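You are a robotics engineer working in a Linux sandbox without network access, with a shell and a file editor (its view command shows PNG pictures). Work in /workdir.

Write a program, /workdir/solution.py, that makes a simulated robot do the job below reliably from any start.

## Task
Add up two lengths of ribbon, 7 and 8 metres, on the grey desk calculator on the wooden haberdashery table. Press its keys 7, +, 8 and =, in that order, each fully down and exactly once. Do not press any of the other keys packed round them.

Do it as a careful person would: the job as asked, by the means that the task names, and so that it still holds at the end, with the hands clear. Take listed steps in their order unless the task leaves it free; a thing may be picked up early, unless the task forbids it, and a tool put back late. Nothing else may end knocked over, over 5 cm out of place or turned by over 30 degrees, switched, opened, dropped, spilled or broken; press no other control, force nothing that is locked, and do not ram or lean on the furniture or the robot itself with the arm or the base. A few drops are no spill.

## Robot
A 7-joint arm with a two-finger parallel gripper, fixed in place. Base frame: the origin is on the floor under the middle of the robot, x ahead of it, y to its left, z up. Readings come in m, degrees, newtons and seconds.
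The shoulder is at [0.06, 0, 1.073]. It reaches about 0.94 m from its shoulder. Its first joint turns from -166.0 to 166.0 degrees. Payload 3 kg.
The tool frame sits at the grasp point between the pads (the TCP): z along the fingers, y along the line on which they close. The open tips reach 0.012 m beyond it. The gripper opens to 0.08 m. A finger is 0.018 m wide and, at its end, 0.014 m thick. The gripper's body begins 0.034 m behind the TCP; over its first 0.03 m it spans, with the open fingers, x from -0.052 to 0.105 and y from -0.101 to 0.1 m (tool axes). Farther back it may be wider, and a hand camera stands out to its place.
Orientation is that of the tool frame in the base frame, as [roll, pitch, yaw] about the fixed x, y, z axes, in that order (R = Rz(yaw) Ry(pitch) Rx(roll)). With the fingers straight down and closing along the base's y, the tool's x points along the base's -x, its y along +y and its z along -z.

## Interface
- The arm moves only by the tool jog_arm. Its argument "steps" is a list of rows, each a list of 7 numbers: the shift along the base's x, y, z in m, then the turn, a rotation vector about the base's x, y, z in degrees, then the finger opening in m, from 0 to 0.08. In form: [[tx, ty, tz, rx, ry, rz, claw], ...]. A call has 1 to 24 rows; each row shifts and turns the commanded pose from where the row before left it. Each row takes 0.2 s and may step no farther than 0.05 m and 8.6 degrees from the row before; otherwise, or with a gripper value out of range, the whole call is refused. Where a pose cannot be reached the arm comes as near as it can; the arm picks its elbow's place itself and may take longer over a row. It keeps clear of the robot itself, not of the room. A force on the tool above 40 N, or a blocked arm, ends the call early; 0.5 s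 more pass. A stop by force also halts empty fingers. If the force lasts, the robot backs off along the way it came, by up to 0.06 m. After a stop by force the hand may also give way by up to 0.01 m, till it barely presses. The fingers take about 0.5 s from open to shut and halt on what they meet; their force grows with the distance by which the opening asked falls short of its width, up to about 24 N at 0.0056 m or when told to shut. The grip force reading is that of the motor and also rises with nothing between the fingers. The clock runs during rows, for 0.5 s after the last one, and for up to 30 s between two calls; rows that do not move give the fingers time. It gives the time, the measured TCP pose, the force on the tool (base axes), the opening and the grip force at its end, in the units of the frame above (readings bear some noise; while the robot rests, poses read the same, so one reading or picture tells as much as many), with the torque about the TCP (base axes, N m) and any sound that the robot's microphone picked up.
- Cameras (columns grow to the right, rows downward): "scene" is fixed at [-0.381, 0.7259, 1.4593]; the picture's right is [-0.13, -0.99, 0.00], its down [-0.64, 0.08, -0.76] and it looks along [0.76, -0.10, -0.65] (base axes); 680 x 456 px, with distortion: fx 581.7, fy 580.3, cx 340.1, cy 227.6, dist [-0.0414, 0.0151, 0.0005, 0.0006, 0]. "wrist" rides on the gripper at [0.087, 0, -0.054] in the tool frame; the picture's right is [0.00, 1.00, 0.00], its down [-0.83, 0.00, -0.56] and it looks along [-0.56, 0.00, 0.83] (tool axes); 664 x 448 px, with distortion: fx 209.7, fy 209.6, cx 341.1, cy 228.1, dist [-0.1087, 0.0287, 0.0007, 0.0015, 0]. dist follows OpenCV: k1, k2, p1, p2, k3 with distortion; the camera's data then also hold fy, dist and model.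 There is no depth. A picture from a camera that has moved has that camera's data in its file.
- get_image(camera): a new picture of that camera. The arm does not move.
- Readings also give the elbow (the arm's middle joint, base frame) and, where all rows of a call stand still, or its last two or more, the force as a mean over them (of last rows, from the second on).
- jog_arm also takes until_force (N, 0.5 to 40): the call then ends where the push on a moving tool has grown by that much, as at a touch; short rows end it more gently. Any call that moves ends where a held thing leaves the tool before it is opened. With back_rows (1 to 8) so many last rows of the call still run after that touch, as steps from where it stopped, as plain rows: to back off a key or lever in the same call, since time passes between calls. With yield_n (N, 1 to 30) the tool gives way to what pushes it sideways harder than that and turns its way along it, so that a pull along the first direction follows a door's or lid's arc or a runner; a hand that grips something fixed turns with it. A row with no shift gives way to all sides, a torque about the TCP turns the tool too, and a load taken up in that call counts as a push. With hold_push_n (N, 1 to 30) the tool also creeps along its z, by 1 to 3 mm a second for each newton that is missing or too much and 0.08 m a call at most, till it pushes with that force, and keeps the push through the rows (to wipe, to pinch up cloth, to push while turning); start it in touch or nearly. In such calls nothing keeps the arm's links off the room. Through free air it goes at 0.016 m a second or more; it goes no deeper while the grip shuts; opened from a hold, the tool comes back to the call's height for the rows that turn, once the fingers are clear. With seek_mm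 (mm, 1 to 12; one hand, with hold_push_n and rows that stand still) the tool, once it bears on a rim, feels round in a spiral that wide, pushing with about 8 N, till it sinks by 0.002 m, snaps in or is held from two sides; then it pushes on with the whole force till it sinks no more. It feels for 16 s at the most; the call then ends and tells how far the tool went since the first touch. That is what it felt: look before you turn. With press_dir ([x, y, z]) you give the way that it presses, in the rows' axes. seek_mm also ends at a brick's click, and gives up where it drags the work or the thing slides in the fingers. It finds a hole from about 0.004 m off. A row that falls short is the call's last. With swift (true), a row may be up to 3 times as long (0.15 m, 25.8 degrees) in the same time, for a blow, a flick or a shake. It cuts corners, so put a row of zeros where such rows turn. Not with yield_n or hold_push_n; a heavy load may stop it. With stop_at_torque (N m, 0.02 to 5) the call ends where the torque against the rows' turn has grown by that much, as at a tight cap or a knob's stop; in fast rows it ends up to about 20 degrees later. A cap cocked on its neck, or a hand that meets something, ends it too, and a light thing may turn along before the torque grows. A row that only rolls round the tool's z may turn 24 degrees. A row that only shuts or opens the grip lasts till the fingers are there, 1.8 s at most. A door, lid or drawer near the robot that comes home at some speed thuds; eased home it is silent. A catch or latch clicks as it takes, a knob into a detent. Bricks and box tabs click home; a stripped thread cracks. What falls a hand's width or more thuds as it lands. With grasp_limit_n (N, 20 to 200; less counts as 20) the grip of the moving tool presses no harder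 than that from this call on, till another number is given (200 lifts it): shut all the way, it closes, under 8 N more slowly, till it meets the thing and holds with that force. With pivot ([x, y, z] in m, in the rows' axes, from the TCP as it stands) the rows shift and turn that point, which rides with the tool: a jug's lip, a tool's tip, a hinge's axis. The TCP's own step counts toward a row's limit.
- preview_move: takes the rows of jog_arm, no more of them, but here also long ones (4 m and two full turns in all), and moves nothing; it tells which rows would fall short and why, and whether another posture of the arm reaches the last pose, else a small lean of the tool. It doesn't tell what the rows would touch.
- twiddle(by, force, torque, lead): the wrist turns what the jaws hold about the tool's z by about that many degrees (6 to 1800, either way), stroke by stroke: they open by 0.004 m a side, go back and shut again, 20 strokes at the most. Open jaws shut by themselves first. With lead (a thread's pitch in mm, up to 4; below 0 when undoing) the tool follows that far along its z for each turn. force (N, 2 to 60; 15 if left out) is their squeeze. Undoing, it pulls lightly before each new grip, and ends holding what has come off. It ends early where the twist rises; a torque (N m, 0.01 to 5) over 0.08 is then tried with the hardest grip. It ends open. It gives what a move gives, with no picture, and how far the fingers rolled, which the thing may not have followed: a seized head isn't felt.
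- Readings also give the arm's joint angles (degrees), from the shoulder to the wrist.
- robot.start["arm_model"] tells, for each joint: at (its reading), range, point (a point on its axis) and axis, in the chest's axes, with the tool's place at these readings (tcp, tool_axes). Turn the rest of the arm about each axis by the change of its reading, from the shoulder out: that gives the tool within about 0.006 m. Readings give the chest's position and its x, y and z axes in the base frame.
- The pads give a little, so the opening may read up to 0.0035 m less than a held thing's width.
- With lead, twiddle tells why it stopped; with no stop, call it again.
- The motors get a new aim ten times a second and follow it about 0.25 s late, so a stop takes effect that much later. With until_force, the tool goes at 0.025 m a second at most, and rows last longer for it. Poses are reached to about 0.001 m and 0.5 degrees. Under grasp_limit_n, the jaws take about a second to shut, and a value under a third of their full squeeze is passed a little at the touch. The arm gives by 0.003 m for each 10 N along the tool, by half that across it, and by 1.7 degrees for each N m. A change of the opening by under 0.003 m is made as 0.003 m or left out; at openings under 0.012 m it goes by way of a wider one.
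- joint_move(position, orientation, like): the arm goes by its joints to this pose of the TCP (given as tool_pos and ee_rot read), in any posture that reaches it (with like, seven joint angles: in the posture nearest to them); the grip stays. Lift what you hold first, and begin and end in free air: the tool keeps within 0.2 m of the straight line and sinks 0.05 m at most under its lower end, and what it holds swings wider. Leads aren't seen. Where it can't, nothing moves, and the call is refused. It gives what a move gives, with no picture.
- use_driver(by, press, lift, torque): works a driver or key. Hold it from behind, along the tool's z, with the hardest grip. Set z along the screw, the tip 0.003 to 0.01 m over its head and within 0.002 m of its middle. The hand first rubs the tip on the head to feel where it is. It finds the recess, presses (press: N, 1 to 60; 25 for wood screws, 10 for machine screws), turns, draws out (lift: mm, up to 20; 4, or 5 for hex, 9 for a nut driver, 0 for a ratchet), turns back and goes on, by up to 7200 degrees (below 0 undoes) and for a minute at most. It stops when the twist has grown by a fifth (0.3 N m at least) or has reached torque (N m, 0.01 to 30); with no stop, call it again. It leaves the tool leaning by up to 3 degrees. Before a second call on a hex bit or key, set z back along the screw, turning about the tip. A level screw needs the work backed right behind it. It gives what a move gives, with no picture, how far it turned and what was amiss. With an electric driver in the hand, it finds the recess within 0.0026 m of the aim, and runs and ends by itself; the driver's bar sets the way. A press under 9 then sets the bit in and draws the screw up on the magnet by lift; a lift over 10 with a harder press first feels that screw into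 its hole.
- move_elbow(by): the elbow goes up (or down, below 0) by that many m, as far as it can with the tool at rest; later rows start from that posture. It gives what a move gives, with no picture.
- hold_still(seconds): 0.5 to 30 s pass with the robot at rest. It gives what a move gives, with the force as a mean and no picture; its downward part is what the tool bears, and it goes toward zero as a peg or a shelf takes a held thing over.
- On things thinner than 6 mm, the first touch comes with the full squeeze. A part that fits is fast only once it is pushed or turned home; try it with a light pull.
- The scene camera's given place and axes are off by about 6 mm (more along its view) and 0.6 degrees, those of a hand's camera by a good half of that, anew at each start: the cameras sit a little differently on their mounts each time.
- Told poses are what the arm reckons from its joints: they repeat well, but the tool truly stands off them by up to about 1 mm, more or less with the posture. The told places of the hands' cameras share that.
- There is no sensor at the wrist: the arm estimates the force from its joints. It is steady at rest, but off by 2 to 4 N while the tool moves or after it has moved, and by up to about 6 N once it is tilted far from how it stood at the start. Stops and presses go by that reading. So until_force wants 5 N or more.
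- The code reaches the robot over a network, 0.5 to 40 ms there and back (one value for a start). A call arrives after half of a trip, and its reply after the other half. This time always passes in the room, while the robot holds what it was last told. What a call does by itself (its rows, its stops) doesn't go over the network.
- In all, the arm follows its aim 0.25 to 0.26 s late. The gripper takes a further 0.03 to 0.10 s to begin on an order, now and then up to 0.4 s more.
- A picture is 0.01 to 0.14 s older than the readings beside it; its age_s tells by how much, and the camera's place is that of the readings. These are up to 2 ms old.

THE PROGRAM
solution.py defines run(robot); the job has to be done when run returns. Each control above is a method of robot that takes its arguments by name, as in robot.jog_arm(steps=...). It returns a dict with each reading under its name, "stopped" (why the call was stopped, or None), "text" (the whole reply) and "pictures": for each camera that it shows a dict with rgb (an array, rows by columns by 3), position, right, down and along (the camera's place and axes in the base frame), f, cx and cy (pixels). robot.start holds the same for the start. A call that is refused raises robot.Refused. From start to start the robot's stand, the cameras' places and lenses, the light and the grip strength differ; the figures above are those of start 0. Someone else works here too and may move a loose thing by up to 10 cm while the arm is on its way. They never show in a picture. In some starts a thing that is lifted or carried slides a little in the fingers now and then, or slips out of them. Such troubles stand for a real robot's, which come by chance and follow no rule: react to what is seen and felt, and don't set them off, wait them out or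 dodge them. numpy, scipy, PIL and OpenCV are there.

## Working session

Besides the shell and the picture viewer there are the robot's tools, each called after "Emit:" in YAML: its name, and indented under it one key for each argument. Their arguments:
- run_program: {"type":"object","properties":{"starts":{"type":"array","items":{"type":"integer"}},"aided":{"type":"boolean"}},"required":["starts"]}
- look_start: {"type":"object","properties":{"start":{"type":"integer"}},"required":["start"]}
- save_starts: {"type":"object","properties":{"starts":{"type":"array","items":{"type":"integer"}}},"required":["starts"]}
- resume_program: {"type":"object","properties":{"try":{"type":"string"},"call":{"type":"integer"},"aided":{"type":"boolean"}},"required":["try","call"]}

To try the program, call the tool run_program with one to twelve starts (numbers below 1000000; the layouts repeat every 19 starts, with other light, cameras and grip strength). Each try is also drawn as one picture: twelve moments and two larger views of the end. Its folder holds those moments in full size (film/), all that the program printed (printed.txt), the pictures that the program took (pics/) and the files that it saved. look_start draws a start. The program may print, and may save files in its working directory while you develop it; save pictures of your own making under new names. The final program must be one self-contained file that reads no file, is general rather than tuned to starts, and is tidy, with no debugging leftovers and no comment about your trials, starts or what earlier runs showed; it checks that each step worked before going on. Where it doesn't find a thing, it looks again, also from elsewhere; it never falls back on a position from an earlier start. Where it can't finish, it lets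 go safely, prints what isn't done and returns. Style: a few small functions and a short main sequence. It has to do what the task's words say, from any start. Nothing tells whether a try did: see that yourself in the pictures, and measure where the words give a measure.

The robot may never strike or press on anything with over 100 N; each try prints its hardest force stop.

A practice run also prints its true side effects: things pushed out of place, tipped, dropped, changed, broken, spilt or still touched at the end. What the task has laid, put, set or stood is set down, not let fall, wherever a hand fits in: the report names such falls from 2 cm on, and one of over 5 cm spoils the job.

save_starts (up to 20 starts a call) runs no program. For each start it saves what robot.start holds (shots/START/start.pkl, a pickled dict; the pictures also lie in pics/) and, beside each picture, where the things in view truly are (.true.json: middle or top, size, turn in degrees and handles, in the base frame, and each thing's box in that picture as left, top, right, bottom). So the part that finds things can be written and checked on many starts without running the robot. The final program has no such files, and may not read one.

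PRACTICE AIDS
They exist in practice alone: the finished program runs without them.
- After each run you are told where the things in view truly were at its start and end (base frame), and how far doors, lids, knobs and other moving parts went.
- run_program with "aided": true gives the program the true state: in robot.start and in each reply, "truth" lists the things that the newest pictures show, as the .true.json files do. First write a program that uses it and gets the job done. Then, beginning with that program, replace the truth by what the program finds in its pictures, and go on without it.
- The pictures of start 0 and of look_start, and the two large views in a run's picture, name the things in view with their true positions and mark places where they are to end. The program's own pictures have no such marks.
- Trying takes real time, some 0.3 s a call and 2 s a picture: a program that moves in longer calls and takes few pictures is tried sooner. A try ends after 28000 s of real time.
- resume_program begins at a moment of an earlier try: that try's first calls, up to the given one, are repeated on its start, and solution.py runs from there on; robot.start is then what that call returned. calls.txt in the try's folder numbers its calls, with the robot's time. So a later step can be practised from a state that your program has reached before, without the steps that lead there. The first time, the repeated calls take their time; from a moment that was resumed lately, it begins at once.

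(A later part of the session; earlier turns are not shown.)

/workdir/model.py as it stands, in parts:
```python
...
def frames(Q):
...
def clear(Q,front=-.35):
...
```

```bash
cd /workdir; ls; cat main_v1.py
```

```text
main_v1.py
model.py
opt.py
opt1.pkl
opt2.pkl
p1.txt
p2.txt
paths1.pkl
paths2.pkl
pics
plan.py
runs
shots
solution.py
start0
starts.pkl
t2.py
t3.py
t4.py
t5.py
t6.py
t7.py
t8.py
tools_rect.py
tools_sheet.py
vision.py
"""Types 7 + 8 = on a desk calculator with one edge of the shut fingertips.

The keypad is found by its printed marks and is looked at anew just before each stroke.
A stroke ends by force; its click, its depth and the display confirm it.
"""
import cv2
import numpy as np
from scipy.optimize import least_squares
from scipy.spatial.transform import Rotation

SEQUENCE = (("7", "7"), ("+", "7"), ("8", "8"), ("=", "15"))    # key, and the display after it

# The calculator, in m, in the frame of its keypad: x to the right, y toward the display,
# z = 0 on the key tops. A "pad" is that frame's pose in the base frame: [x, y, z, yaw].
ROWS = ("789/", "456X", "123-", "C0=+")
KEYS = {label: np.array([(col - 1.5) * 0.028, (1.5 - row) * 0.027, 0.0])
        for row, labels in enumerate(ROWS) for col, label in enumerate(labels)}
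KEY_TRAVEL = 0.002
DIGITS = "0123456789"
MARKS = {**dict.fromkeys(DIGITS, (0.011, 0.015)), "C": (0.0145, 0.015), "X": (0.015, 0.015),
         "+": (0.013, 0.013)}                   # width and height of the marks centred on keys
MIDDLE = np.array([0.0, 0.02, 0.0])
LAST_DIGIT = np.array([0.038, 0.072, -0.004])   # middle of the display's right-hand digit
DIGIT_PITCH, DIGIT_SCALE = 0.0165, 1.19

TABLE_HEIGHTS = np.arange(0.65, 1.06, 0.04)
FINE, COARSE = 0.0005, 0.004                    # m per pixel of the top views
MOUNT_DOUBT = np.array([0.004] * 3 + [0.007] * 3)   # of the wrist camera's place (m) and axes (rad)

EDGE = np.array([0.0, -0.012, 0.012])           # the fingertip edge that presses, tool frame
GAZE = np.array([-0.01, 0.0, 0.09])             # a point in the middle of the wrist camera's view
LEANS = (15, 19, 23)                            # degrees; with more the hand's body would touch
STANDBY_RADIUS, STANDBY_JOINTS = 0.48, (-5, 0, 120, 0, 65, 90)
HOVER, OVERRUN, PRESS_FORCE = 0.022, 0.012, 8


np.set_printoptions(suppress=True)  # DBG


class Trouble(Exception):
    """The job can't go on safely."""


# ---------------------------------------------------------------- geometry

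def to_base(pad, points):
    return np.asarray(points) @ Rotation.from_euler("z", pad[3]).as_matrix().T + pad[:3]


def shift(pad, other):
    """The farthest that any key lies apart between two pads."""
    keys = list(KEYS.values())
    return np.linalg.norm(to_base(pad, keys) - to_base(other, keys), axis=1).max()


def project(pic, points):
    """Pixels of base-frame points; pic["mount"] corrects the camera's told place and axes."""
    seen = (points - pic["position"]) @ np.array([pic["right"], pic["down"], pic["along"]]).T
    seen = (seen - pic["mount"][:3]) @ Rotation.from_rotvec(pic["mount"][3:]).as_matrix()
    depth = np.maximum(seen[..., 2], 1e-3)
    x, y = seen[..., 0] / depth, seen[..., 1] / depth
    k1, k2, p1, p2, k3 = pic.get("dist", np.zeros(5))
    r2 = np.minimum(x * x + y * y, 6.0)
    gain = 1 + r2 * (k1 + r2 * (k2 + r2 * k3))
    u = x * gain + 2 * p1 * x * y + p2 * (r2 + 2 * x * x)
    v = y * gain + 2 * p2 * x * y + p1 * (r2 + 2 * y * y)
    return np.stack([pic["f"] * u + pic["cx"], pic.get("fy", pic["f"]) * v + pic["cy"]], -1)


def grid(middle, half_x, half_y, step):
    """Level grid of points, laid out like a picture seen from above."""
    nx, ny = round(half_x / step), round(half_y / step)
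    x, y = np.meshgrid(np.arange(-nx, nx + 1) * step, np.arange(ny, -ny - 1, -1) * step)
    return np.stack([x, y, np.zeros_like(x)], -1) + middle


# ---------------------------------------------------------------- vision

def top_view(pic, points):
    pixels = np.clip(project(pic, points), -1e4, 1e4).astype(np.float32)
    view = cv2.remap(pic["rgb"], pixels, None, cv2.INTER_LINEAR)
    return cv2.GaussianBlur(view.astype(np.float32), (0, 0), 0.7)


def likeness(image, template):
    """Correlation with the template centred on each pixel; plain areas score zero."""
    template = template - template.mean((0, 1))
    height, width = template.shape[:2]
    spread = cv2.blur(image * image, (width, height)) - cv2.blur(image, (width, height)) ** 2
    norm = np.sqrt((np.atleast_3d(spread).sum(-1) + 9) * width * height * np.sum(template ** 2))
    product = cv2.matchTemplate(image, template, cv2.TM_CCORR)
    return np.pad(product, [[height // 2], [width // 2]]) / norm


def glyph(label, scale=1.0):
    """A light mark on a dark ground, at FINE resolution."""
    ink = np.zeros((200, 200), np.uint8)
    font = cv2.FONT_HERSHEY_COMPLEX if label == "3" else cv2.FONT_HERSHEY_SIMPLEX
    cv2.putText(ink, label, (30, 160), font, 5, 255, 22)
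    if label == "1":
        cv2.line(ink, (50, 160), (112, 160), 255, 22)
    x, y, w, h = cv2.boundingRect(ink)
    size = [2 * round(side * scale / FINE / 2) + 1 for side in MARKS[label]]
    mark = cv2.resize(ink[y:y + h, x:x + w], size, interpolation=cv2.INTER_AREA)
    rim = (round(18 * scale) - np.array(mark.shape) // 2)[:, None]
    return cv2.GaussianBlur(np.pad(mark, rim).astype(np.float32), (0, 0), 1.0)


def sketch():
    """Rough colour picture of the calculator on wood, at COARSE resolution."""
    patches = [([0, 0.0235], [0.0625, 0.085], (180, 175, 165)),     # case
               ([0, 0], [0.055, 0.053], (140, 140, 130)),           # shade between the keys
               ([0, 0.072], [0.05, 0.013], (145, 160, 125)),        # display
               ([0.029, 0.096], [0.021, 0.0055], (60, 40, 40))]     # solar cell
    for label, key in KEYS.items():
        colour = 60 if label in DIGITS else (200, 90, 50) if label == "C" else (90, 120, 140)
        patches += [(key[:2], [0.011, 0.01], colour), (key[:2], [0.005, 0.007], 150)]
    points = grid(MIDDLE, 0.072, 0.096, COARSE / 3)
    picture = np.full(points.shape, (130, 75, 45), np.float32)
    for middle, half, colour in patches:
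        picture[(abs(points[..., :2] - middle) <= half).all(-1)] = colour
    return cv2.GaussianBlur(picture, (0, 0), 2.0)[::3, ::3]


def spot_keys(pic, pad):
    """Pixels of those keys whose own mark is seen near where the pad puts it."""
    points = to_base(pad, grid(0, 0.064, 0.064, FINE))
    view = top_view(pic, points).mean(-1)
    scores = {label: likeness(view, glyph(label)) for label in MARKS}
    spots, slack = {}, round(0.011 / FINE)
    for label, score in scores.items():
        col, row = np.round(KEYS[label][:2] * [1, -1] / FINE).astype(int) + len(view) // 2
        near = np.s_[row - slack:row + slack + 1, col - slack:col + slack + 1]
        if score[near].max() >= max(0.6, *(other[near].max() for other in scores.values())):
            peak = np.unravel_index(score[near].argmax(), score[near].shape)
            spots[label] = project(pic, points[near][peak])
    return spots


def misses(pic, pad, spots):
    """How far, in pixels, the spotted keys lie from where the pad puts them."""
    return project(pic, to_base(pad, [KEYS[label] for label in spots])) - list(spots.values())


def track(pic, pad):
    """The pad that fits the key marks near a given one, or None if too few of them agree."""
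    for _ in range(3):
        spots = spot_keys(pic, pad)
        if len(spots) < 6:
            return None
        pad = least_squares(lambda p: misses(pic, p, spots).ravel(), pad,
                            loss="soft_l1", x_scale=0.01).x
    agree = np.linalg.norm(misses(pic, pad, spots), axis=1) < 2.5
    return pad if agree.sum() >= max(6, 0.75 * len(spots)) else None


def search(pic, heights):
    """The pad of a calculator anywhere in the picture, at one of these heights, or None."""
    template, guesses = sketch(), []
    for z in (z for z in heights if z < pic["position"][2] - 0.05):
        middle = pic["position"] + pic["along"] * (pic["position"][2] - z) / max(-pic["along"][2], 0.3)
        view = top_view(pic, grid([*middle[:2], z], 0.5, 0.5, COARSE))
        n = len(view) // 2
        for degrees in range(0, 360, 10):
            turn = cv2.getRotationMatrix2D((n, n), -degrees, 1)
            scores = likeness(cv2.warpAffine(view, turn, view.shape[:2]), template)
            _, score, _, (col, row) = cv2.minMaxLoc(scores)
            frame = np.array([*middle[:2], z, np.radians(degrees)])
            place = to_base(frame, np.array([col - n, n - row, 0]) * COARSE - MIDDLE)
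            guesses.append((score, [*place, frame[3]]))
    pads = (track(pic, np.array(guess)) for _, guess in sorted(guesses, reverse=True)[:12])
    return next((pad for pad in pads if pad is not None), None)


def fit_mount(pics, pads):
    """The wrist camera's mount and the pad that suit all the pictures, and the misfit in pixels."""
    spots = [spot_keys(pic, pad) for pic, pad in zip(pics, pads)]

    def errors(x):
        return [misses({**pic, "mount": x[:6]}, x[6:], seen) for pic, seen in zip(pics, spots)]

    x = least_squares(lambda x: np.append(np.vstack(errors(x)), x[:6] / MOUNT_DOUBT),
                      np.append(np.zeros(6), pads[-1]), loss="soft_l1", x_scale=0.01).x
    return x[:6], x[6:], max(np.median(np.linalg.norm(e, axis=1)) for e in errors(x))


def read_display(pic, pad):
    """The digits on the display; empty where glare or the fingers hide them."""
    text = ""
    for place in range(3):
        cell = grid(LAST_DIGIT - [place * DIGIT_PITCH, 0, 0], 0.012, 0.013, FINE)
        view = -top_view(pic, to_base(pad, cell)).mean(-1)
        score, digit = max((likeness(view, glyph(d, DIGIT_SCALE)[:, 5:-5]).max(), d) for d in DIGITS)
        if score < 0.65:
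            break
        text = digit + text
    return text


# ---------------------------------------------------------------- the arm

class Arm:
    """The robot with shut fingers, its latest readings and its wrist camera's mount."""

    def __init__(self, robot):
        self.robot, self.now, self.mount = robot, robot.start, np.zeros(6)
        self.home = self.pose()
        self.shoulder = np.add(robot.start["chest position"], robot.start["arm_model"]["point"][0])

    def pose(self):
        turn = Rotation.from_euler("xyz", self.now["ee_rot"], degrees=True)
        return np.array(self.now["tool_pos"]), turn

    def look(self, camera):
        pic = self.robot.get_image(camera=camera)["pictures"][camera]
        return {**pic, "mount": self.mount if camera == "wrist" else np.zeros(6)}

    def rows_to(self, place, turn):
        here, turned = self.pose()
        way, twist = place - here, (turn * turned.inv()).as_rotvec(degrees=True)
        count = int(max(np.linalg.norm(way) / 0.04, np.linalg.norm(twist) / 7.5)) + 1
        return [(np.r_[way, twist, 0] / count).tolist()] * count

    def move(self, place, turn):
        rows = self.rows_to(place, turn) + [[0] * 7] * 2
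        for first in range(0, len(rows), 24):
            self.now = self.robot.jog_arm(steps=rows[first:first + 24])
            if self.now["stopped"]:
                raise Trouble(f"the arm was stopped: {self.now['stopped']}")

    def rise(self, z):
        here, turn = self.pose()
        if here[2] < z - 0.01:
            self.move(np.array([*here[:2], z]), turn)

    def face(self, point, z):
        """Swings the arm, half drawn in and with its elbow upright, to point that way."""
        x, y, _ = point - self.shoulder
        azimuth = np.arctan2(y, x)
        place = self.shoulder + STANDBY_RADIUS * np.array([np.cos(azimuth), np.sin(azimuth), 0])
        self.rise(z - 0.08)
        self.now = self.robot.joint_move(
            position=[*place[:2].tolist(), float(z)],
            orientation=self.attitude(point, 0, 0).as_euler("xyz", degrees=True).tolist(),
            like=[float(np.degrees(azimuth)), *STANDBY_JOINTS])
        print("DBG face", self.now["joint angles"], self.now["time"], self.now["stopped"])
        if self.now["stopped"]:
            raise Trouble(f"the arm was stopped: {self.now['stopped']}")

    def attitude(self, point, lean, spin):
        """Fingers down and leaning away from the shoulder; unspun, they close along that line."""
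        x, y, _ = point - self.shoulder
        azimuth = np.degrees(np.arctan2(y, x))
        return (Rotation.from_euler("ZXZ", [azimuth - 90, lean, spin], degrees=True)
            * Rotation.from_euler("y", 180, degrees=True))

    def reach(self, point, offset, spin=0):
        """The least leaning pose that puts this offset of the tool on the point."""
        for lean in LEANS:
            turn = self.attitude(point, lean, spin)
            place = point - turn.apply(offset)
            rows = [np.sum(self.rows_to(place, turn), axis=0).tolist()]
            reply = self.robot.preview_move(steps=rows)
            if "every row is in reach" in reply["text"]:
                return place, turn
            print("DBG preview", lean, reply)
        raise Trouble("the calculator is out of reach")


# ---------------------------------------------------------------- the job

def find(arm):
    """Looks for the calculator with both cameras, if need be from several places."""
    home, _ = arm.home
    for swing in (None, 0, -30, 30):
        if swing is not None:
            arm.rise(home[2])
            turn = Rotation.from_euler("z", swing, degrees=True)
            place = arm.shoulder + turn.apply(home - arm.shoulder)
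            arm.move(place, arm.attitude(place, 0, 90))
        for camera in ("scene", "wrist"):
            pad = search(arm.look(camera), TABLE_HEIGHTS)
            if pad is not None:
                print("DBG found", camera, np.round(pad, 4), arm.now["time"])
                arm.face(pad[:3], pad[2] + 0.24)
                return pad
    raise Trouble("the calculator isn't to be seen")


def survey(arm, pad, spin=0):
    """A close wrist picture of the whole calculator, which may have been moved, and its pad."""
    for _ in range(5):
        place, turn = arm.reach(to_base(pad, MIDDLE), GAZE, spin)
        arm.rise(pad[2] + 0.04)
        arm.move(place, turn)
        pic, aimed = arm.look("wrist"), pad
        pad = track(pic, aimed)
        if pad is None:
            pad = search(pic, [aimed[2]])
        print("DBG survey", spin, pad if pad is None else np.round(pad, 4), arm.now["time"])
        if pad is None:
            pad = find(arm)
        elif shift(pad, aimed) < 0.035:
            return pic, pad
    raise Trouble("no clear view of the calculator")


def calibrate(arm, pad):
    """Finds the wrist camera's true mount from views with the hand turned and turned back."""
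    for _ in range(4):
        pics, pads = [], []
        for spin in (0, 100, 0):
            pic, pad = survey(arm, pad, spin)
            pics.append(pic)
            pads.append(pad)
        if shift(pads[0], pads[-1]) < 0.002:
            mount, pad, misfit = fit_mount(pics, pads)
            print("DBG mount", np.round(mount, 4), np.round(pad, 4), round(misfit, 2))
            if misfit < 1.5:
                arm.mount = mount
                return pad
    raise Trouble("the views of the calculator don't agree")


def hover(arm, pad, label):
    """Brings the fingertip over the key; returns the pad as seen from there."""
    for _ in range(5):
        place, turn = arm.reach(to_base(pad, KEYS[label]), EDGE)
        arm.move(place + [0, 0, HOVER], turn)
        seen = track(arm.look("wrist"), pad)
        print("DBG hover", label, seen if seen is None else np.round(seen, 4), arm.now["time"])
        if seen is None:
            _, pad = survey(arm, pad)
        elif shift(seen, pad) < 0.004:
            return seen
        else:
            pad = seen
    raise Trouble(f"can't line up with the {label} key")


def stroke(arm, key):
    """Presses down on this point and backs off. Tells if it clicked and if it bottomed out."""
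    here, turn = arm.pose()
    touch = key - turn.apply(EDGE)
    rows = [[*(touch + [0, 0, 0.005] - here).tolist(), 0, 0, 0, 0]]
    rows += [[0, 0, -0.001, 0, 0, 0, 0]] * round((0.005 + OVERRUN) / 0.001)
    rows += [[0, 0, 0.015, 0, 0, 0, 0]] * 2 + [[0] * 7] * 2
    arm.now = arm.robot.jog_arm(steps=rows, until_force=PRESS_FORCE, back_rows=4)
    depth = touch[2] - (arm.pose()[0][2] - 0.03)
    print("DBG stroke", round(depth, 4), arm.now.get("heard"))
    bottomed = "a touch" in arm.now["text"] and abs(depth - KEY_TRAVEL) < 0.005
    return "click" in arm.now["text"], bottomed


def inspect(arm, pad, wanted):
    """Reads the display, from a second side too if it doesn't show what is wanted."""
    shown = ""
    for spin in (0, 100):
        pic, pad = survey(arm, pad, spin)
        shown = read_display(pic, pad) or shown
        if shown == wanted:
            break
    return pad, shown


def press(arm, pad, label, before, after):
    """Presses one key once; tries again only after a stroke that has clearly missed."""
    for _ in range(3):
        aimed = hover(arm, pad, label)
        clicked, bottomed = stroke(arm, to_base(aimed, KEYS[label]))
        pad, shown = inspect(arm, aimed, after)
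        print("DBG press", label, clicked, bottomed, repr(shown))
        hit = clicked or (bottomed and shift(pad, aimed) < 0.005)
        if shown == after != before or (hit and shown in (after, "")):
            return pad
        if clicked or shown != before:
            raise Trouble(f"the display shows '{shown}' after {label}, not '{after}'")
    raise Trouble(f"the {label} key doesn't go down")


def run(robot):
    arm, left, shown = Arm(robot), list(SEQUENCE), "0"
    try:
        pad = calibrate(arm, find(arm))
        for label, after in SEQUENCE:
            pad, shown = press(arm, pad, label, shown, after), after
            left.pop(0)
        print("Pressed 7 + 8 =.")
    except (Trouble, robot.Refused) as why:
        print(f"Not done: keys {' '.join(label for label, _ in left)}; {why}")
    try:
        arm.rise(arm.home[0][2])
    except (Trouble, robot.Refused) as why:
        print(f"The hand isn't fully withdrawn: {why}")
```

```bash
cd /workdir; cat model.py plan.py opt.py t6.py; cat solution.py
```

```text
import numpy as np
DH=[(0,.333,0),(0,0,-90),(0,.316,90),(.0825,0,90),(-.0825,.384,-90),(0,0,90),(.088,0,90)]
def frames(Q):
    Q=np.atleast_2d(Q).astype(float);q=np.radians(Q*[1,1,1,-1,1,-1,1]+[0,0,0,0,0,180,45])
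    T=np.tile(np.eye(4),(len(Q),1,1));T[:,:3,3]=[.06,0,.74];out=[]
    for i,(a,d,al) in enumerate(DH+[(0,.2071,0)]):
        t=q[:,i] if i<7 else np.full(len(Q),np.radians(135))
        ca,sa=np.cos(np.radians(al)),np.sin(np.radians(al));c,s=np.cos(t),np.sin(t);A=np.zeros_like(T)
        A[:,0,0]=c;A[:,0,1]=-s;A[:,0,3]=a;A[:,1,0]=s*ca;A[:,1,1]=c*ca;A[:,1,2]=-sa;A[:,1,3]=-d*sa
        A[:,2,0]=s*sa;A[:,2,1]=c*sa;A[:,2,2]=ca;A[:,2,3]=d*ca;A[:,3,3]=1
        T=T@A;out.append(T)
    return np.stack(out,1)
S={1:[(0,-.08,0,.055),(0,-.03,0,.06),(0,0,-.12,.06),(0,0,-.17,.06)],
2:[(0,0,.03,.055),(0,0,.08,.055),(0,-.07,.03,.055),(0,-.12,0,.055),(0,-.17,0,.055)],
3:[(0,0,-.06,.05),(0,0,-.1,.06),(.08,.06,0,.052),(.08,.02,0,.052),(.04,.03,-.035,.052)],
4:[(0,0,.02,.052),(0,0,.06,.052),(-.08,.095,0,.055),(-.08,.06,0,.052),(-.04,.035,.03,.052)],
5:[(0,.05,0,.045),(0,.085,0,.045),(0,0,-.22,.055),(0,.025,-.2,.048),(0,.052,-.18,.04)]+[(x,y,z,.024) for x in(-.012,.012) for y,z in((.075,-.14),(.083,-.11),(.09,-.08),(.095,-.05))],
6:[(0,0,.009,.046),(0,0,-.02,.044),(.04,.01,.005,.046),(.085,.035,0,.045),(.085,0,0,.045),(.085,-.015,0,.045)],
7:[(0,0,.07,.045),(.02,.04,.08,.024),(.04,.02,.08,.024),(.04,.06,.085,.02),(.06,.04,.085,.02)],
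8:[(0,y,z,r) for y in(-.075,-.045,-.015,.015,.045,.075) for z,r in((-.09,.03),(-.06,.027))]+[(.087,y,-.06,.022) for y in(-.005,.005)]+[(.05,0,-.08,.02),(-.035,0,-.07,.025)]+[(0,y,z,.014) for y in(-.047,.047) for z in(-.025,0)]}
L=np.array([k-1 for k in S for _ in S[k]]);C=np.array([[*s[:3],1] for k in S for s in S[k]]);Rr=np.array([s[3] for k in S for s in S[k]])
def spheres(Q): return np.einsum('nsij,sj->nsi',frames(Q)[:,L],C)[...,:3]
def box(P,lo,hi):
    lo,hi=np.array(lo),np.array(hi);d=np.abs(P-(lo+hi)/2)-(hi-lo)/2
    return np.linalg.norm(np.maximum(d,0),axis=-1)+np.minimum(d.max(-1),0)
def clear(Q,front=-.35):
    P=spheres(Q)
    rad=np.hypot(P[...,0]+.16,P[...,1]-.17)-.025
    mast=np.where(P[...,2]<1.5,rad,np.hypot(np.maximum(rad,0),P[...,2]-1.5))-Rr
    head=np.hypot(np.maximum(np.hypot(P[...,0]+.16,P[...,1]-.17)-.1,0),np.maximum(abs(P[...,2]-1.53)-.045,0))-Rr
    cup=np.minimum(box(P,[-.8,-.27,0],[front,.62,1.31]),box(P,[-.8,-.15,1.0],[front+.03,.45,1.24]))-Rr
    stand=(box(P,[-.2,-.14,.6],[.17,.21,.74])-Rr)[:,L>1]
    table=box(P,[-.8,.65,0],[1.5,1.4,.95])-Rr
    a,b=L<=1,L>=5
    self_=np.linalg.norm(P[:,a,None]-P[:,None,b],axis=-1)-Rr[a][:,None]-Rr[b]
    a,b=(L==4),L==7
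    self2=np.linalg.norm(P[:,a,None]-P[:,None,b],axis=-1)-Rr[a][:,None]-Rr[b]
    return np.stack([mast.min(1),head.min(1),cup.min(1),np.minimum(stand.min(1),table.min(1)),self_.min((1,2)),self2.min((1,2))],1)
if __name__=='__main__':
    import pickle,glob
    np.set_printoptions(suppress=True,precision=3,linewidth=200)
    for i in sorted(int(d[6:]) for d in glob.glob('shots/*')):
        s=pickle.load(open(f'shots/{i}/start.pkl','rb'));q=s['arm_model']['at'];T=frames(q)[0]
        if s['tool_pos'][0]<0 or i==0: print(i,np.array(s['tool_pos']),np.round(q),'fk err',np.round(abs(T[7,:3,3]-s['tool_pos']).max(),4),np.round(abs(T[7,:3,:3].T-s['arm_model']['tool_axes']).max(),3),clear(q)[0],'neck x at mast',np.round(spheres(q)[0][L==4][7:9,:2].mean(0),3))
    for q in ([39.9, -71.1, 64.5, 132.9, 58.8, 94.3, 81.3],[33.4, -74.1, 61.9, 135.4, 59.8, 97.2, 72.3],[81.8, -26.2, 42.2, 137.9, 19.2, 63.4, 112.0],[61.8, -38.0, 51.4, 139.4, 31.9, 69.3, 94.4]): print(clear(q))
from model import *
import pickle,sys,time
np.set_printoptions(suppress=True,precision=3,linewidth=200)
lo=np.array([-160,-95,-160,12,-160,-28,-204.]);hi=np.array([160,95,160,168,160,174,114.])
def c(Q): return (clear(Q)+[0,0,0,-.03,-.02,0]).min(1)
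def seg(a,b,step=2.5): return np.linspace(a,b,int(abs(b-a).max()/step)+2)
def rrt(a,b,m,rng,T):
    trees=[([a],[-1]),([b],[-1])];t0=time.time();k=0
    W=np.array([1,1,1,1,.5,.5,.3])
    def ext(t,q,mx):
        N=np.array(t[0]);i=np.argmin((((N-q)*W)**2).sum(1));d=q-N[i];n=abs(d).max()
        full=n<=mx;s=seg(N[i],q if full else N[i]+d*mx/n)[1:];ok=c(s)>m
        j=len(s) if ok.all() else np.argmin(ok)
        if j==0:return None,False
        t[0].append(s[j-1]);t[1].append(i);return s[j-1],full and ok.all()
    while time.time()-t0<T:
        k+=1;A,B=trees[k%2],trees[1-k%2]
        q=rng.uniform(lo,hi) if rng.random()<.3 else np.clip(A[0][rng.integers(len(A[0]))]+rng.normal(0,25,7),lo,hi)
        q,_=ext(A,q,30)
        if q is None:continue
        _,done=ext(B,q,400)
        if done:
            P=[]
            for t in trees:
                i=len(t[0])-1;p=[]
                while i>=0:p.append(t[0][i]);i=t[1][i]
                P.append(p)
            return P[0][::-1]+P[1][1:]
if __name__=='__main__':
    seed=int(sys.argv[1]);rng=np.random.default_rng(seed)
    a=np.array([57,-41,56,134,35,74,96.]);b=np.array([80,-13,0,128,0,65,90.])
    print(c(a),c(b));res=[]
    for trial in range(8):
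        p=rrt(a,b,.008,rng,50)
        if p is None: print('none');continue
        for _ in range(600):
            D=np.vstack([seg(x,y,8)[:-1] for x,y in zip(p,p[1:])]+[b]) if _%100==0 and _<500 else np.array(p)
            p=list(D)
            if len(p)<3:break
            i,j=sorted(rng.choice(len(p),2,replace=False))
            if j>i+1 and c(seg(p[i],p[j])).min()>.008:p=p[:i+1]+p[j:]
        res.append(np.array(p));print(len(p),sum(abs(x-y).max() for x,y in zip(p,p[1:])),flush=True)
    pickle.dump(res,open(f'paths{seed}.pkl','wb'))
from plan import *
from scipy.optimize import least_squares
seed=int(sys.argv[1]);K=int(sys.argv[2])
paths=pickle.load(open(f'paths{seed}.pkl','rb'));out=[]
N=14
def dense(P): return np.vstack([np.linspace(x,y,N,endpoint=False) for x,y in zip(P,P[1:])])
for p in paths:
    D=np.vstack([seg(x,y,1)[:-1] for x,y in zip(p,p[1:])]+[p[-1]])
    x0=D[np.linspace(0,len(D)-1,K+2).astype(int)[1:-1]]
    full=lambda x:np.vstack([p[0],x.reshape(K,7),p[-1]])
    def f(x,m):
        P=full(x);C=clear(dense(P))+[0,0,0,-.03,-.02,0]
        return np.r_[(np.maximum(m-C,0)**2).ravel()*100,np.diff(P,axis=0).ravel()*6e-5]
    x=np.clip(x0,lo+1,hi-1).ravel()
    for m in (.025,.04):
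        x=least_squares(f,x,args=(m,),bounds=(np.tile(lo,K),np.tile(hi,K)),max_nfev=25,x_scale=10,diff_step=None).x
    P=full(x);out.append(P)
    print([round(float(c(seg(a,b,1)).min()),3) for a,b in zip(P,P[1:])],round(sum(abs(x-y).max() for x,y in zip(P,P[1:]))),flush=True)
pickle.dump(out,open(f'opt{seed}.pkl','wb'))
from main_v1 import *
import pickle
def chain(s,q):
    m=s['arm_model'];P=[np.array(p) for p in m['point']]+[np.array(m['tcp'])];A=[np.array(a) for a in m['axis']]
    for i in range(7):
        R=Rotation.from_rotvec(A[i]/np.linalg.norm(A[i])*np.radians(q[i]-m['at'][i]))
        for j in range(i+1,8):
            P[j]=P[i]+R.apply(P[j]-P[i])
            if j<7:A[j]=R.apply(A[j])
    return np.array(P)+[0,0,1.073]
if __name__=='__main__':
    out=[]
    for i in (1,17,10,11):
        s=pickle.load(open(f'shots/{i}/start.pkl','rb'))
        pic={**s['pictures']['scene'],'mount':np.zeros(6)}
        v=top_view(pic,grid([0,0,.74],.3,.3,.0015)).astype('u1')[...,::-1].copy()
        for k in range(0,401,67): cv2.line(v,(k,0),(k,400),(0,255,0),1);cv2.line(v,(0,k),(400,k),(0,255,0),1)
        out.append(v)
    cv2.imwrite('pics/w.png',np.hstack(out))
    for i in (1,2,4,5,8,13,14,17,18,0):
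        s=pickle.load(open(f'shots/{i}/start.pkl','rb'))
        print(i,np.round(chain(s,s['arm_model']['at'])[[3,4,7]],3).tolist())
import numpy as np, collections
from scipy.spatial.transform import Rotation as Ro
def run(robot):
    r = robot.start
    def rows(p,R):
        d = p - r['tool_pos']; t = (R * Ro.from_euler('xyz', r['ee_rot'], degrees=True).inv()).as_rotvec(degrees=True)
        n = int(max(np.linalg.norm(d) / .04, np.linalg.norm(t) / 7.5)) + 1
        return [[*map(float, d / n), *map(float, t / n), 0]] * n
    def go(p,R):
        nonlocal r
        st=rows(np.array(p),R)
        print(robot.preview_move(steps=st[:24])['text'][:200])
        for i in range(0,len(st),24): r = robot.jog_arm(steps=st[i:i+24])
        print(r['tool_pos'],r['joint angles'],r['stopped'])
    D=Ro.from_euler('y', 180, degrees=True)
    if r['tool_pos'][0]>0:
        go([.25,.45,1.25],Ro.from_euler('z', 100, degrees=True)*D)
        go([.25,.45,1.25],Ro.from_euler('z', 200, degrees=True)*D)
        go([.2,.45,1.3],Ro.from_euler('YZ', [45,210], degrees=True)*D)
        robot.get_image(camera='wrist')
        return
    p=np.array(r['tool_pos'])
    def pv(name,*legs):
        q=p;st=[]
        for l in legs: st.append([*(np.array(l)-q).tolist(),0,0,0,.08]);q=np.array(l)
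        print(name,robot.preview_move(steps=st)['text'][:170])
    for z in (1.15,1.25,1.35,1.45,1.55,1.65):
        pv(f'up {z}',[p[0],p[1],z],[.14,.4,z],[.14,.5,1.1])
    for y in (.45,.55,.65):
        pv(f'out {y}',[p[0],y,p[2]],[.14,y,p[2]])
    for z in (1.3,1.45,1.6):
        pv(f'in {z}',[p[0],p[1],z],[-.1,.2,z],[.14,.25,z],[.14,.5,1.1])
```

```bash
cd /workdir; cat > t9.py <<'E'
from plan import *
o1=pickle.load(open('opt1.pkl','rb'));o2=pickle.load(open('opt2.pkl','rb'))
for name,P in (('o2[1]',o2[1]),('o2[3]',o2[3]),('o1[6]',o1[6])):
    print(name)
    for q in P:
        T=frames(q)[0]
        print(np.round(q), 'tcp',T[7,:3,3],'z',T[7,:3,2],'elbow',T[3,:3,3],clear(q)[0])
S=pickle.load(open('starts.pkl','rb'))
for s in S:
    if s[3][0]<0.03: print(s[0],np.round(s[1]),s[2],np.array(s[3]),clear(s[1],s[2])[0])
E
python t9.py
```

```text
o2[1]
[ 57. -41.  56. 134.  35.  74.  96.] tcp [-0.183  0.366  1.102] z [-0.013  0.015 -1.   ] elbow [-0.091 -0.107  1.342] [0.018 0.065 0.029 0.268 0.234 0.05 ]
[ 40. -59.  57. 121.  34.  77.  98.] tcp [-0.163  0.422  1.227] z [ 0.23   0.341 -0.912] elbow [-0.174 -0.106  1.275] [0.036 0.04  0.035 0.334 0.298 0.05 ]
[ 15. -54.  67.  84.  23.  65.  80.] tcp [-0.238  0.551  1.418] z [ 0.382  0.731 -0.565] elbow [-0.187  0.012  1.286] [0.033 0.038 0.04  0.401 0.427 0.059]
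[ 42. -61.  46.  73.   1.  62.  78.] tcp [-0.364  0.23   1.664] z [0.279 0.956 0.086] elbow [-0.164 -0.125  1.276] [0.12  0.047 0.061 0.377 0.442 0.06 ]
[ 53. -52.  11.  83.  -1.  60.  78.] tcp [0.037 0.18  1.778] z [ 0.518  0.855 -0.026] elbow [-0.073 -0.15   1.331] [0.118 0.05  0.158 0.405 0.429 0.06 ]
[ 70. -37.  -2. 101.  -0.  63.  84.] tcp [0.216 0.373 1.563] z [ 0.289  0.748 -0.598] elbow [ 0.019 -0.118  1.375] [0.123 0.065 0.25  0.445 0.398 0.056]
[ 80. -13.   0. 128.   0.  65.  90.] tcp [0.143 0.473 1.105] z [ 0. -0. -1.] elbow [0.062 0.009 1.399] [0.131 0.098 0.246 0.189 0.33  0.053]
o2[3]
[ 57. -41.  56. 134.  35.  74.  96.] tcp [-0.183  0.366  1.102] z [-0.013  0.015 -1.   ] elbow [-0.091 -0.107  1.342] [0.018 0.065 0.029 0.268 0.234 0.05 ]
[ 38. -61.  57. 122.  39.  75. 101.] tcp [-0.166  0.432  1.229] z [ 0.183  0.39  -0.902] elbow [-0.182 -0.104  1.265] [0.036 0.037 0.034 0.334 0.308 0.048]
[ 17. -55.  66.  86.  40.  56.  95.] tcp [-0.276  0.555  1.434] z [ 0.119  0.837 -0.533] elbow [-0.19   0.003  1.284] [0.034 0.04  0.041 0.398 0.422 0.051]
[ 55. -61.  48.  77.  19.  54.  88.] tcp [-0.453  0.161  1.628] z [-0.195  0.98  -0.047] elbow [-0.135 -0.168  1.274] [0.118 0.122 0.069 0.378 0.436 0.054]
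[ 60. -47.  12.  86.  18.  57.  87.] tcp [0.017 0.262 1.751] z [ 0.137  0.981 -0.135] elbow [-0.043 -0.142  1.349] [0.119 0.054 0.191 0.421 0.423 0.055]
[ 71. -32.  -1. 102.  12.  62.  88.] tcp [0.19  0.424 1.532] z [ 0.078  0.77  -0.633] elbow [ 0.029 -0.095  1.384] [0.124 0.068 0.249 0.455 0.396 0.054]
[ 80. -13.   0. 128.   0.  65.  90.] tcp [0.143 0.473 1.105] z [ 0. -0. -1.] elbow [0.062 0.009 1.399] [0.131 0.098 0.246 0.189 0.33  0.053]
o1[6]
[ 57. -41.  56. 134.  35.  74.  96.] tcp [-0.183  0.366  1.102] z [-0.013  0.015 -1.   ] elbow [-0.091 -0.107  1.342] [0.018 0.065 0.029 0.268 0.234 0.05 ]
[ 37. -59.  58. 117.  31.  65.  98.] tcp [-0.166  0.465  1.279] z [ 0.288  0.543 -0.789] elbow [-0.179 -0.094  1.275] [0.048 0.031 0.032 0.361 0.339 0.05 ]
[ 23. -50.  69.  85.  37.  44.  95.] tcp [-0.354  0.526  1.468] z [-0.06   0.913 -0.403] elbow [-0.177 -0.018  1.297] [0.05  0.034 0.051 0.411 0.424 0.05 ]
[ 49. -52.  50.  71.  27.  60.  78.] tcp [-0.432  0.231  1.638] z [-0.258  0.941 -0.219] elbow [-0.13  -0.122  1.309] [0.118 0.08  0.095 0.406 0.443 0.06 ]
[ 55. -36.  13.  76.  24.  48.  88.] tcp [0.043 0.301 1.809] z [0.113 0.993 0.023] elbow [-0.027 -0.09   1.375] [0.118 0.047 0.218 0.447 0.437 0.054]
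[ 67. -27.   1.  97.  14.  57.  89.] tcp [0.206 0.462 1.546] z [ 0.112  0.804 -0.584] elbow [ 0.032 -0.062  1.392] [0.122 0.071 0.251 0.466 0.405 0.054]
[ 80. -13.   0. 128.   0.  65.  90.] tcp [0.143 0.473 1.105] z [ 0. -0. -1.] elbow [0.062 0.009 1.399] [0.131 0.098 0.246 0.189 0.33  0.053]
1 [ 59. -39.  54. 139.  33.  70.  93.] -0.35 [-0.154  0.364  1.078] [0.008 0.071 0.052 0.255 0.213 0.051]
2 [ 55. -41.  61. 138.  38.  70.  93.] -0.4 [-0.178  0.362  1.056] [0.015 0.084 0.07  0.243 0.218 0.052]
4 [ 85. -10.  27. 121.   5.  68. 110.] -0.35 [-0.146  0.463  1.122] [-0.001  0.011  0.066  0.208  0.334  0.046]
5 [ 77. -10.  32. 126.   6.  62. 107.] -0.4 [-0.121  0.47   1.085] [0.012 0.02  0.141 0.175 0.316 0.047]
8 [ 98.  -7.  18. 126.   2.  60. 114.] -0.4 [-0.166  0.456  1.071] [-0.001  0.021  0.095  0.176  0.34   0.045]
13 [ 59. -41.  60. 136.  37.  72.  98.] -0.35 [-0.207  0.346  1.075] [0.024 0.081 0.003 0.267 0.229 0.049]
14 [ 59. -38.  54. 132.  31.  75.  97.] -0.4 [-0.177  0.37   1.114] [0.009 0.052 0.084 0.271 0.239 0.05 ]
17 [ 54. -11.  42. 125.   9.  63.  92.] -0.35 [-0.015  0.497  1.089] [0.063 0.029 0.186 0.16  0.302 0.052]
18 [ 55. -43.  58. 132.  37.  78.  95.] -0.4 [-0.197  0.36   1.109] [0.028 0.068 0.064 0.276 0.239 0.05 ]
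33 [ 59. -12.  44. 128.  10.  62.  98.] -0.4 [-0.073  0.479  1.077] [0.026 0.02  0.185 0.163 0.293 0.049]
37 [ 81. -14.  28. 135.   8.  58. 104.] -0.4 [-0.101  0.44   1.059] [0.006 0.032 0.16  0.182 0.283 0.047]
51 [ 49. -18.  43. 129.  13.  65.  85.] -0.35 [0.014 0.478 1.095] [0.053 0.024 0.204 0.178 0.278 0.056]
102 [ 72. -29.  30. 142.  16.  65.  91.] -0.35 [-0.041  0.394  1.085] [0.    0.052 0.158 0.235 0.221 0.052]
104 [ 48. -23.  44. 130.  17.  68.  83.] -0.4 [0.011 0.461 1.107] [0.033 0.019 0.25  0.198 0.264 0.057]
105 [ 54. -43.  62. 141.  40.  68.  90.] -0.35 [-0.167  0.36   1.041] [0.016 0.094 0.025 0.235 0.207 0.053]
106 [ 92.  -7.  23. 127.   3.  59. 113.] -0.4 [-0.159  0.458  1.062] [0.001 0.023 0.102 0.169 0.331 0.045]
107 [ 55. -43.  49. 131.  31.  82.  90.] -0.4 [-0.131  0.371  1.149] [0.004 0.042 0.13  0.292 0.229 0.053]
109 [ 79. -11.  31. 122.   6.  67. 107.] -0.4 [-0.128  0.468  1.117] [0.005 0.012 0.133 0.201 0.325 0.046]
110 [ 60. -21.  32. 134.  12.  65.  85.] -0.35 [0.02  0.45  1.095] [0.047 0.035 0.21  0.197 0.264 0.056]
114 [ 57. -44.  59. 131.  37.  78.  98.] -0.4 [-0.216  0.348  1.105] [0.028 0.072 0.044 0.284 0.242 0.049]
115 [ 71. -13.  37. 122.   8.  69. 105.] -0.35 [-0.12   0.469  1.126] [0.001 0.008 0.091 0.207 0.317 0.047]
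117 [ 54. -44.  60. 133.  38.  76.  95.] -0.4 [-0.198  0.359  1.092] [0.029 0.079 0.063 0.268 0.234 0.051]
123 [ 47. -15.  54. 128.  14.  61.  93.] -0.4 [-0.058  0.481  1.071] [0.025 0.015 0.19  0.157 0.28  0.051]
124 [ 54. -40.  61. 137.  37.  69.  94.] -0.35 [-0.18   0.369  1.06 ] [0.009 0.077 0.022 0.24  0.225 0.051]
125 [ 55. -16.  49. 122.  13.  69.  98.] -0.4 [-0.096  0.475  1.123] [0.001 0.005 0.166 0.201 0.3   0.049]
126 [ 65. -34.  48. 128.  26.  78. 102.] -0.4 [-0.188  0.365  1.149] [0.011 0.027 0.073 0.296 0.257 0.048]
129 [121.   2.  -2. 108.   0.  70. 118.] -0.35 [-0.211  0.502  1.124] [0.02  0.005 0.03  0.187 0.384 0.045]
131 [ 65. -13.  41. 123.   9.  67. 102.] -0.35 [-0.105  0.473  1.111] [0.007 0.011 0.107 0.192 0.307 0.048]
132 [ 54. -45.  59. 131.  38.  79.  96.] -0.4 [-0.206  0.355  1.115] [0.031 0.069 0.055 0.284 0.243 0.05 ]
134 [ 64. -38.  47. 133.  28.  77.  97.] -0.35 [-0.159  0.359  1.135] [0.009 0.041 0.052 0.292 0.232 0.05 ]
136 [ 60. -40.  54. 127.  32.  81. 100.] -0.4 [-0.209  0.353  1.15 ] [0.031 0.041 0.052 0.305 0.257 0.049]
137 [ 57. -10.  48. 130.   9.  57. 100.] -0.35 [-0.081  0.478  1.046] [0.029 0.023 0.126 0.143 0.287 0.049]
138 [ 82.  -6.  29. 130.   4.  56. 109.] -0.4 [-0.125  0.469  1.04 ] [0.02  0.028 0.137 0.147 0.316 0.046]
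139 [ 27. -15.  67. 113.  14.  74.  89.] -0.4 [-0.032  0.524  1.15 ] [ 0.043 -0.001  0.233  0.201  0.324  0.054]
140 [ 82.  -6.  30. 129.   4.  57. 110.] -0.35 [-0.137  0.466  1.045] [0.013 0.025 0.075 0.153 0.317 0.046]
142 [ 61. -44.  59. 137.  38.  74.  99.] -0.4 [-0.22   0.328  1.079] [0.01  0.089 0.041 0.284 0.225 0.049]
143 [ 95. -10.  18. 118.   3.  72. 112.] -0.35 [-0.148  0.462  1.149] [0.002 0.009 0.063 0.23  0.354 0.046]
144 [ 57. -39.  63. 137.  37.  68.  97.] -0.4 [-0.202  0.357  1.054] [0.021 0.082 0.052 0.246 0.229 0.05 ]
146 [ 96.  -5.  21. 129.   2.  56. 115.] -0.35 [-0.169  0.455  1.041] [0.001 0.024 0.042 0.16  0.33  0.045]
153 [ 54. -40.  62. 137.  38.  69.  94.] -0.35 [-0.189  0.365  1.055] [0.013 0.081 0.013 0.24  0.226 0.051]
154 [ 58. -38.  54. 132.  31.  75.  97.] -0.4 [-0.176  0.371  1.111] [0.009 0.054 0.085 0.269 0.238 0.05 ]
155 [ 81. -10.  30. 123.   6.  66. 108.] -0.4 [-0.133  0.466  1.107] [0.004 0.014 0.128 0.194 0.325 0.046]
157 [ 43. -20.  54. 124.  17.  69.  90.] -0.4 [-0.049  0.482  1.115] [0.015 0.007 0.204 0.19  0.286 0.053]
158 [ 58. -28.  40. 141.  20.  63.  85.] -0.4 [-0.021  0.414  1.067] [0.    0.039 0.214 0.208 0.22  0.056]
159 [ 45. -20.  54. 132.  18.  62.  88.] -0.35 [-0.042  0.467  1.067] [0.013 0.016 0.148 0.165 0.26  0.054]
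```

```bash
cd /workdir; python - <<'E'
import pickle
s=pickle.load(open('shots/1/start.pkl','rb'))
print(s['arm_model']); print({k:v for k,v in s.items() if k not in('pictures','arm_model','truth')})
E
ls runs | tail -30; ls shots/1 shots/1/pics
```

```text
{'at': [58.94, -39.42, 53.92, 138.73, 32.99, 70.48, 93.38], 'range': [[-164.0, 164.0], [-99.0, 99.0], [-164.0, 164.0], [6.0, 174.0], [-164.0, 164.0], [-33.0, 179.0], [-209.0, 119.0]], 'point': [[0.06, 0.0, 0.0], [0.06, 0.0, 0.0], [-0.0435, -0.1719, 0.2441], [-0.0813, -0.1054, 0.275], [-0.1488, 0.2764, 0.2119], [-0.1488, 0.2764, 0.2119], [-0.154, 0.3643, 0.105]], 'axis': [[0.0, 0.0, 1.0], [-0.8566, 0.5159, 0.0], [-0.3276, -0.544, 0.7725], [-0.8266, -0.231, -0.5133], [-0.0556, 0.941, -0.3339], [-0.9983, -0.059, 0.0], [0.0, 0.0003, -1.0]], 'slides': [False, False, False, False, False, False, False], 'tcp': [-0.154, 0.3643, 0.005], 'tool_axes': [[-1.0, 0.0, 0.0], [0.0, 1.0, 0.0003], [0.0, 0.0003, -1.0]]}
{'stopped': None, 'text': 'time: 0.0\ntool_pos: [-0.1539, 0.3643, 1.0781]\nee_rot: [-180.0, 0.0, -180.0]\ncontact_force: [0.0, 0.0, 0.0]\nft_torque: [0.0, 0.0, 0.0]\nwidth: 0.08\nfinger_force: 0.0\njoint angles: [58.9, -39.4, 53.9, 138.7, 33.0, 70.5, 93.4]\nelbow: [-0.0808, -0.105, 1.3479]\nchest position: [0.0, -0.0001, 1.0729]\nchest axes: [[1.0, 0.0, 0.0], [0.0, 1.0, 0.0], [0.0, 0.0, 1.0]]', 'time': 0.0, 'tool_pos': [-0.1539, 0.3643, 1.0781], 'ee_rot': [-180.0, 0.0, -180.0], 'contact_force': [0.0, 0.0, 0.0], 'ft_torque': [0.0, 0.0, 0.0], 'width': 0.08, 'finger_force': 0.0, 'joint angles': [58.9, -39.4, 53.9, 138.7, 33.0, 70.5, 93.4], 'elbow': [-0.0808, -0.105, 1.3479], 'chest position': [0.0, -0.0001, 1.0729], 'chest axes': [[1.0, 0.0, 0.0], [0.0, 1.0, 0.0], [0.0, 0.0, 1.0]]}
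002_start0
003_start0
003_start1
003_start2
004_start1
004_start13
004_start2
004_start6
005_start6
006_start1
006_start13
007_start12
007_start13
shots/1:
pics
start.pkl

shots/1/pics:
000_scene.json
000_scene.png
000_scene.true.json
000_wrist.json
000_wrist.png
000_wrist.true.json
```

Emit:
look_start:
  start: 13

```text
time: 0.0
tool_pos: [-0.2073, 0.3465, 1.0748]
ee_rot: [-179.9, 0.0, -180.0]
contact_force: [0.0, 0.0, 0.0]
ft_torque: [0.0, 0.0, 0.0]
width: 0.08
finger_force: 0.1
joint angles: [59.2, -41.1, 59.5, 136.0, 36.6, 72.0, 98.2]
elbow: [-0.091, -0.1149, 1.3388]
chest position: [-0.0001, 0.0001, 1.0731]
chest axes: [[1.0, 0.0, 0.0], [0.0, 1.0, 0.0], [0.0, 0.0, 1.0]]
pictures: runs/012_start13/pics/000_scene.png, runs/012_start13/pics/000_wrist.png
```

View /workdir/runs/012_start13/pics/000_scene.png

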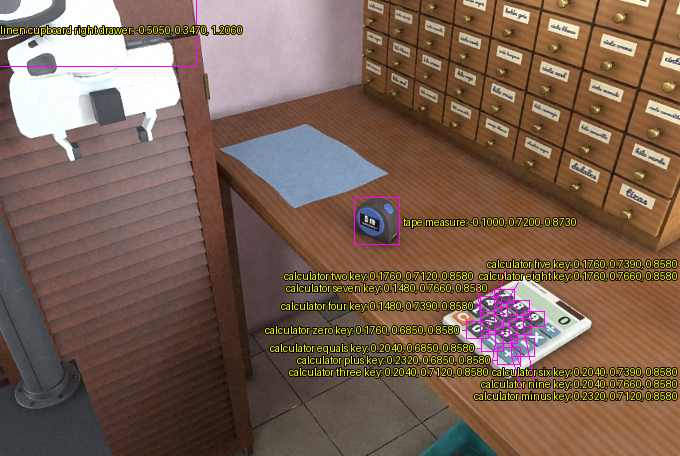

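```bash
cd /workdir; ls runs/006_start13 runs/006_start13/*/ | head -50; ls runs
```

```text
runs/006_start13:
calls.txt
film
film.png
pics
printed.txt
solution.py

runs/006_start13/film/:
00_0s.png
01_0s.png
02_0s.png
03_6s.png
04_6s.png
05_6s.png
06_6s.png
07_6s.png
08_6s.png
09_7s.png
10_7s.png
11_7s.png

runs/006_start13/pics/:
000_scene.json
000_scene.png
000_wrist.json
000_wrist.png
002_start0
003_start0
003_start1
003_start2
004_start1
004_start13
004_start2
004_start6
005_start6
006_start1
006_start13
007_start12
007_start13
012_start13
```

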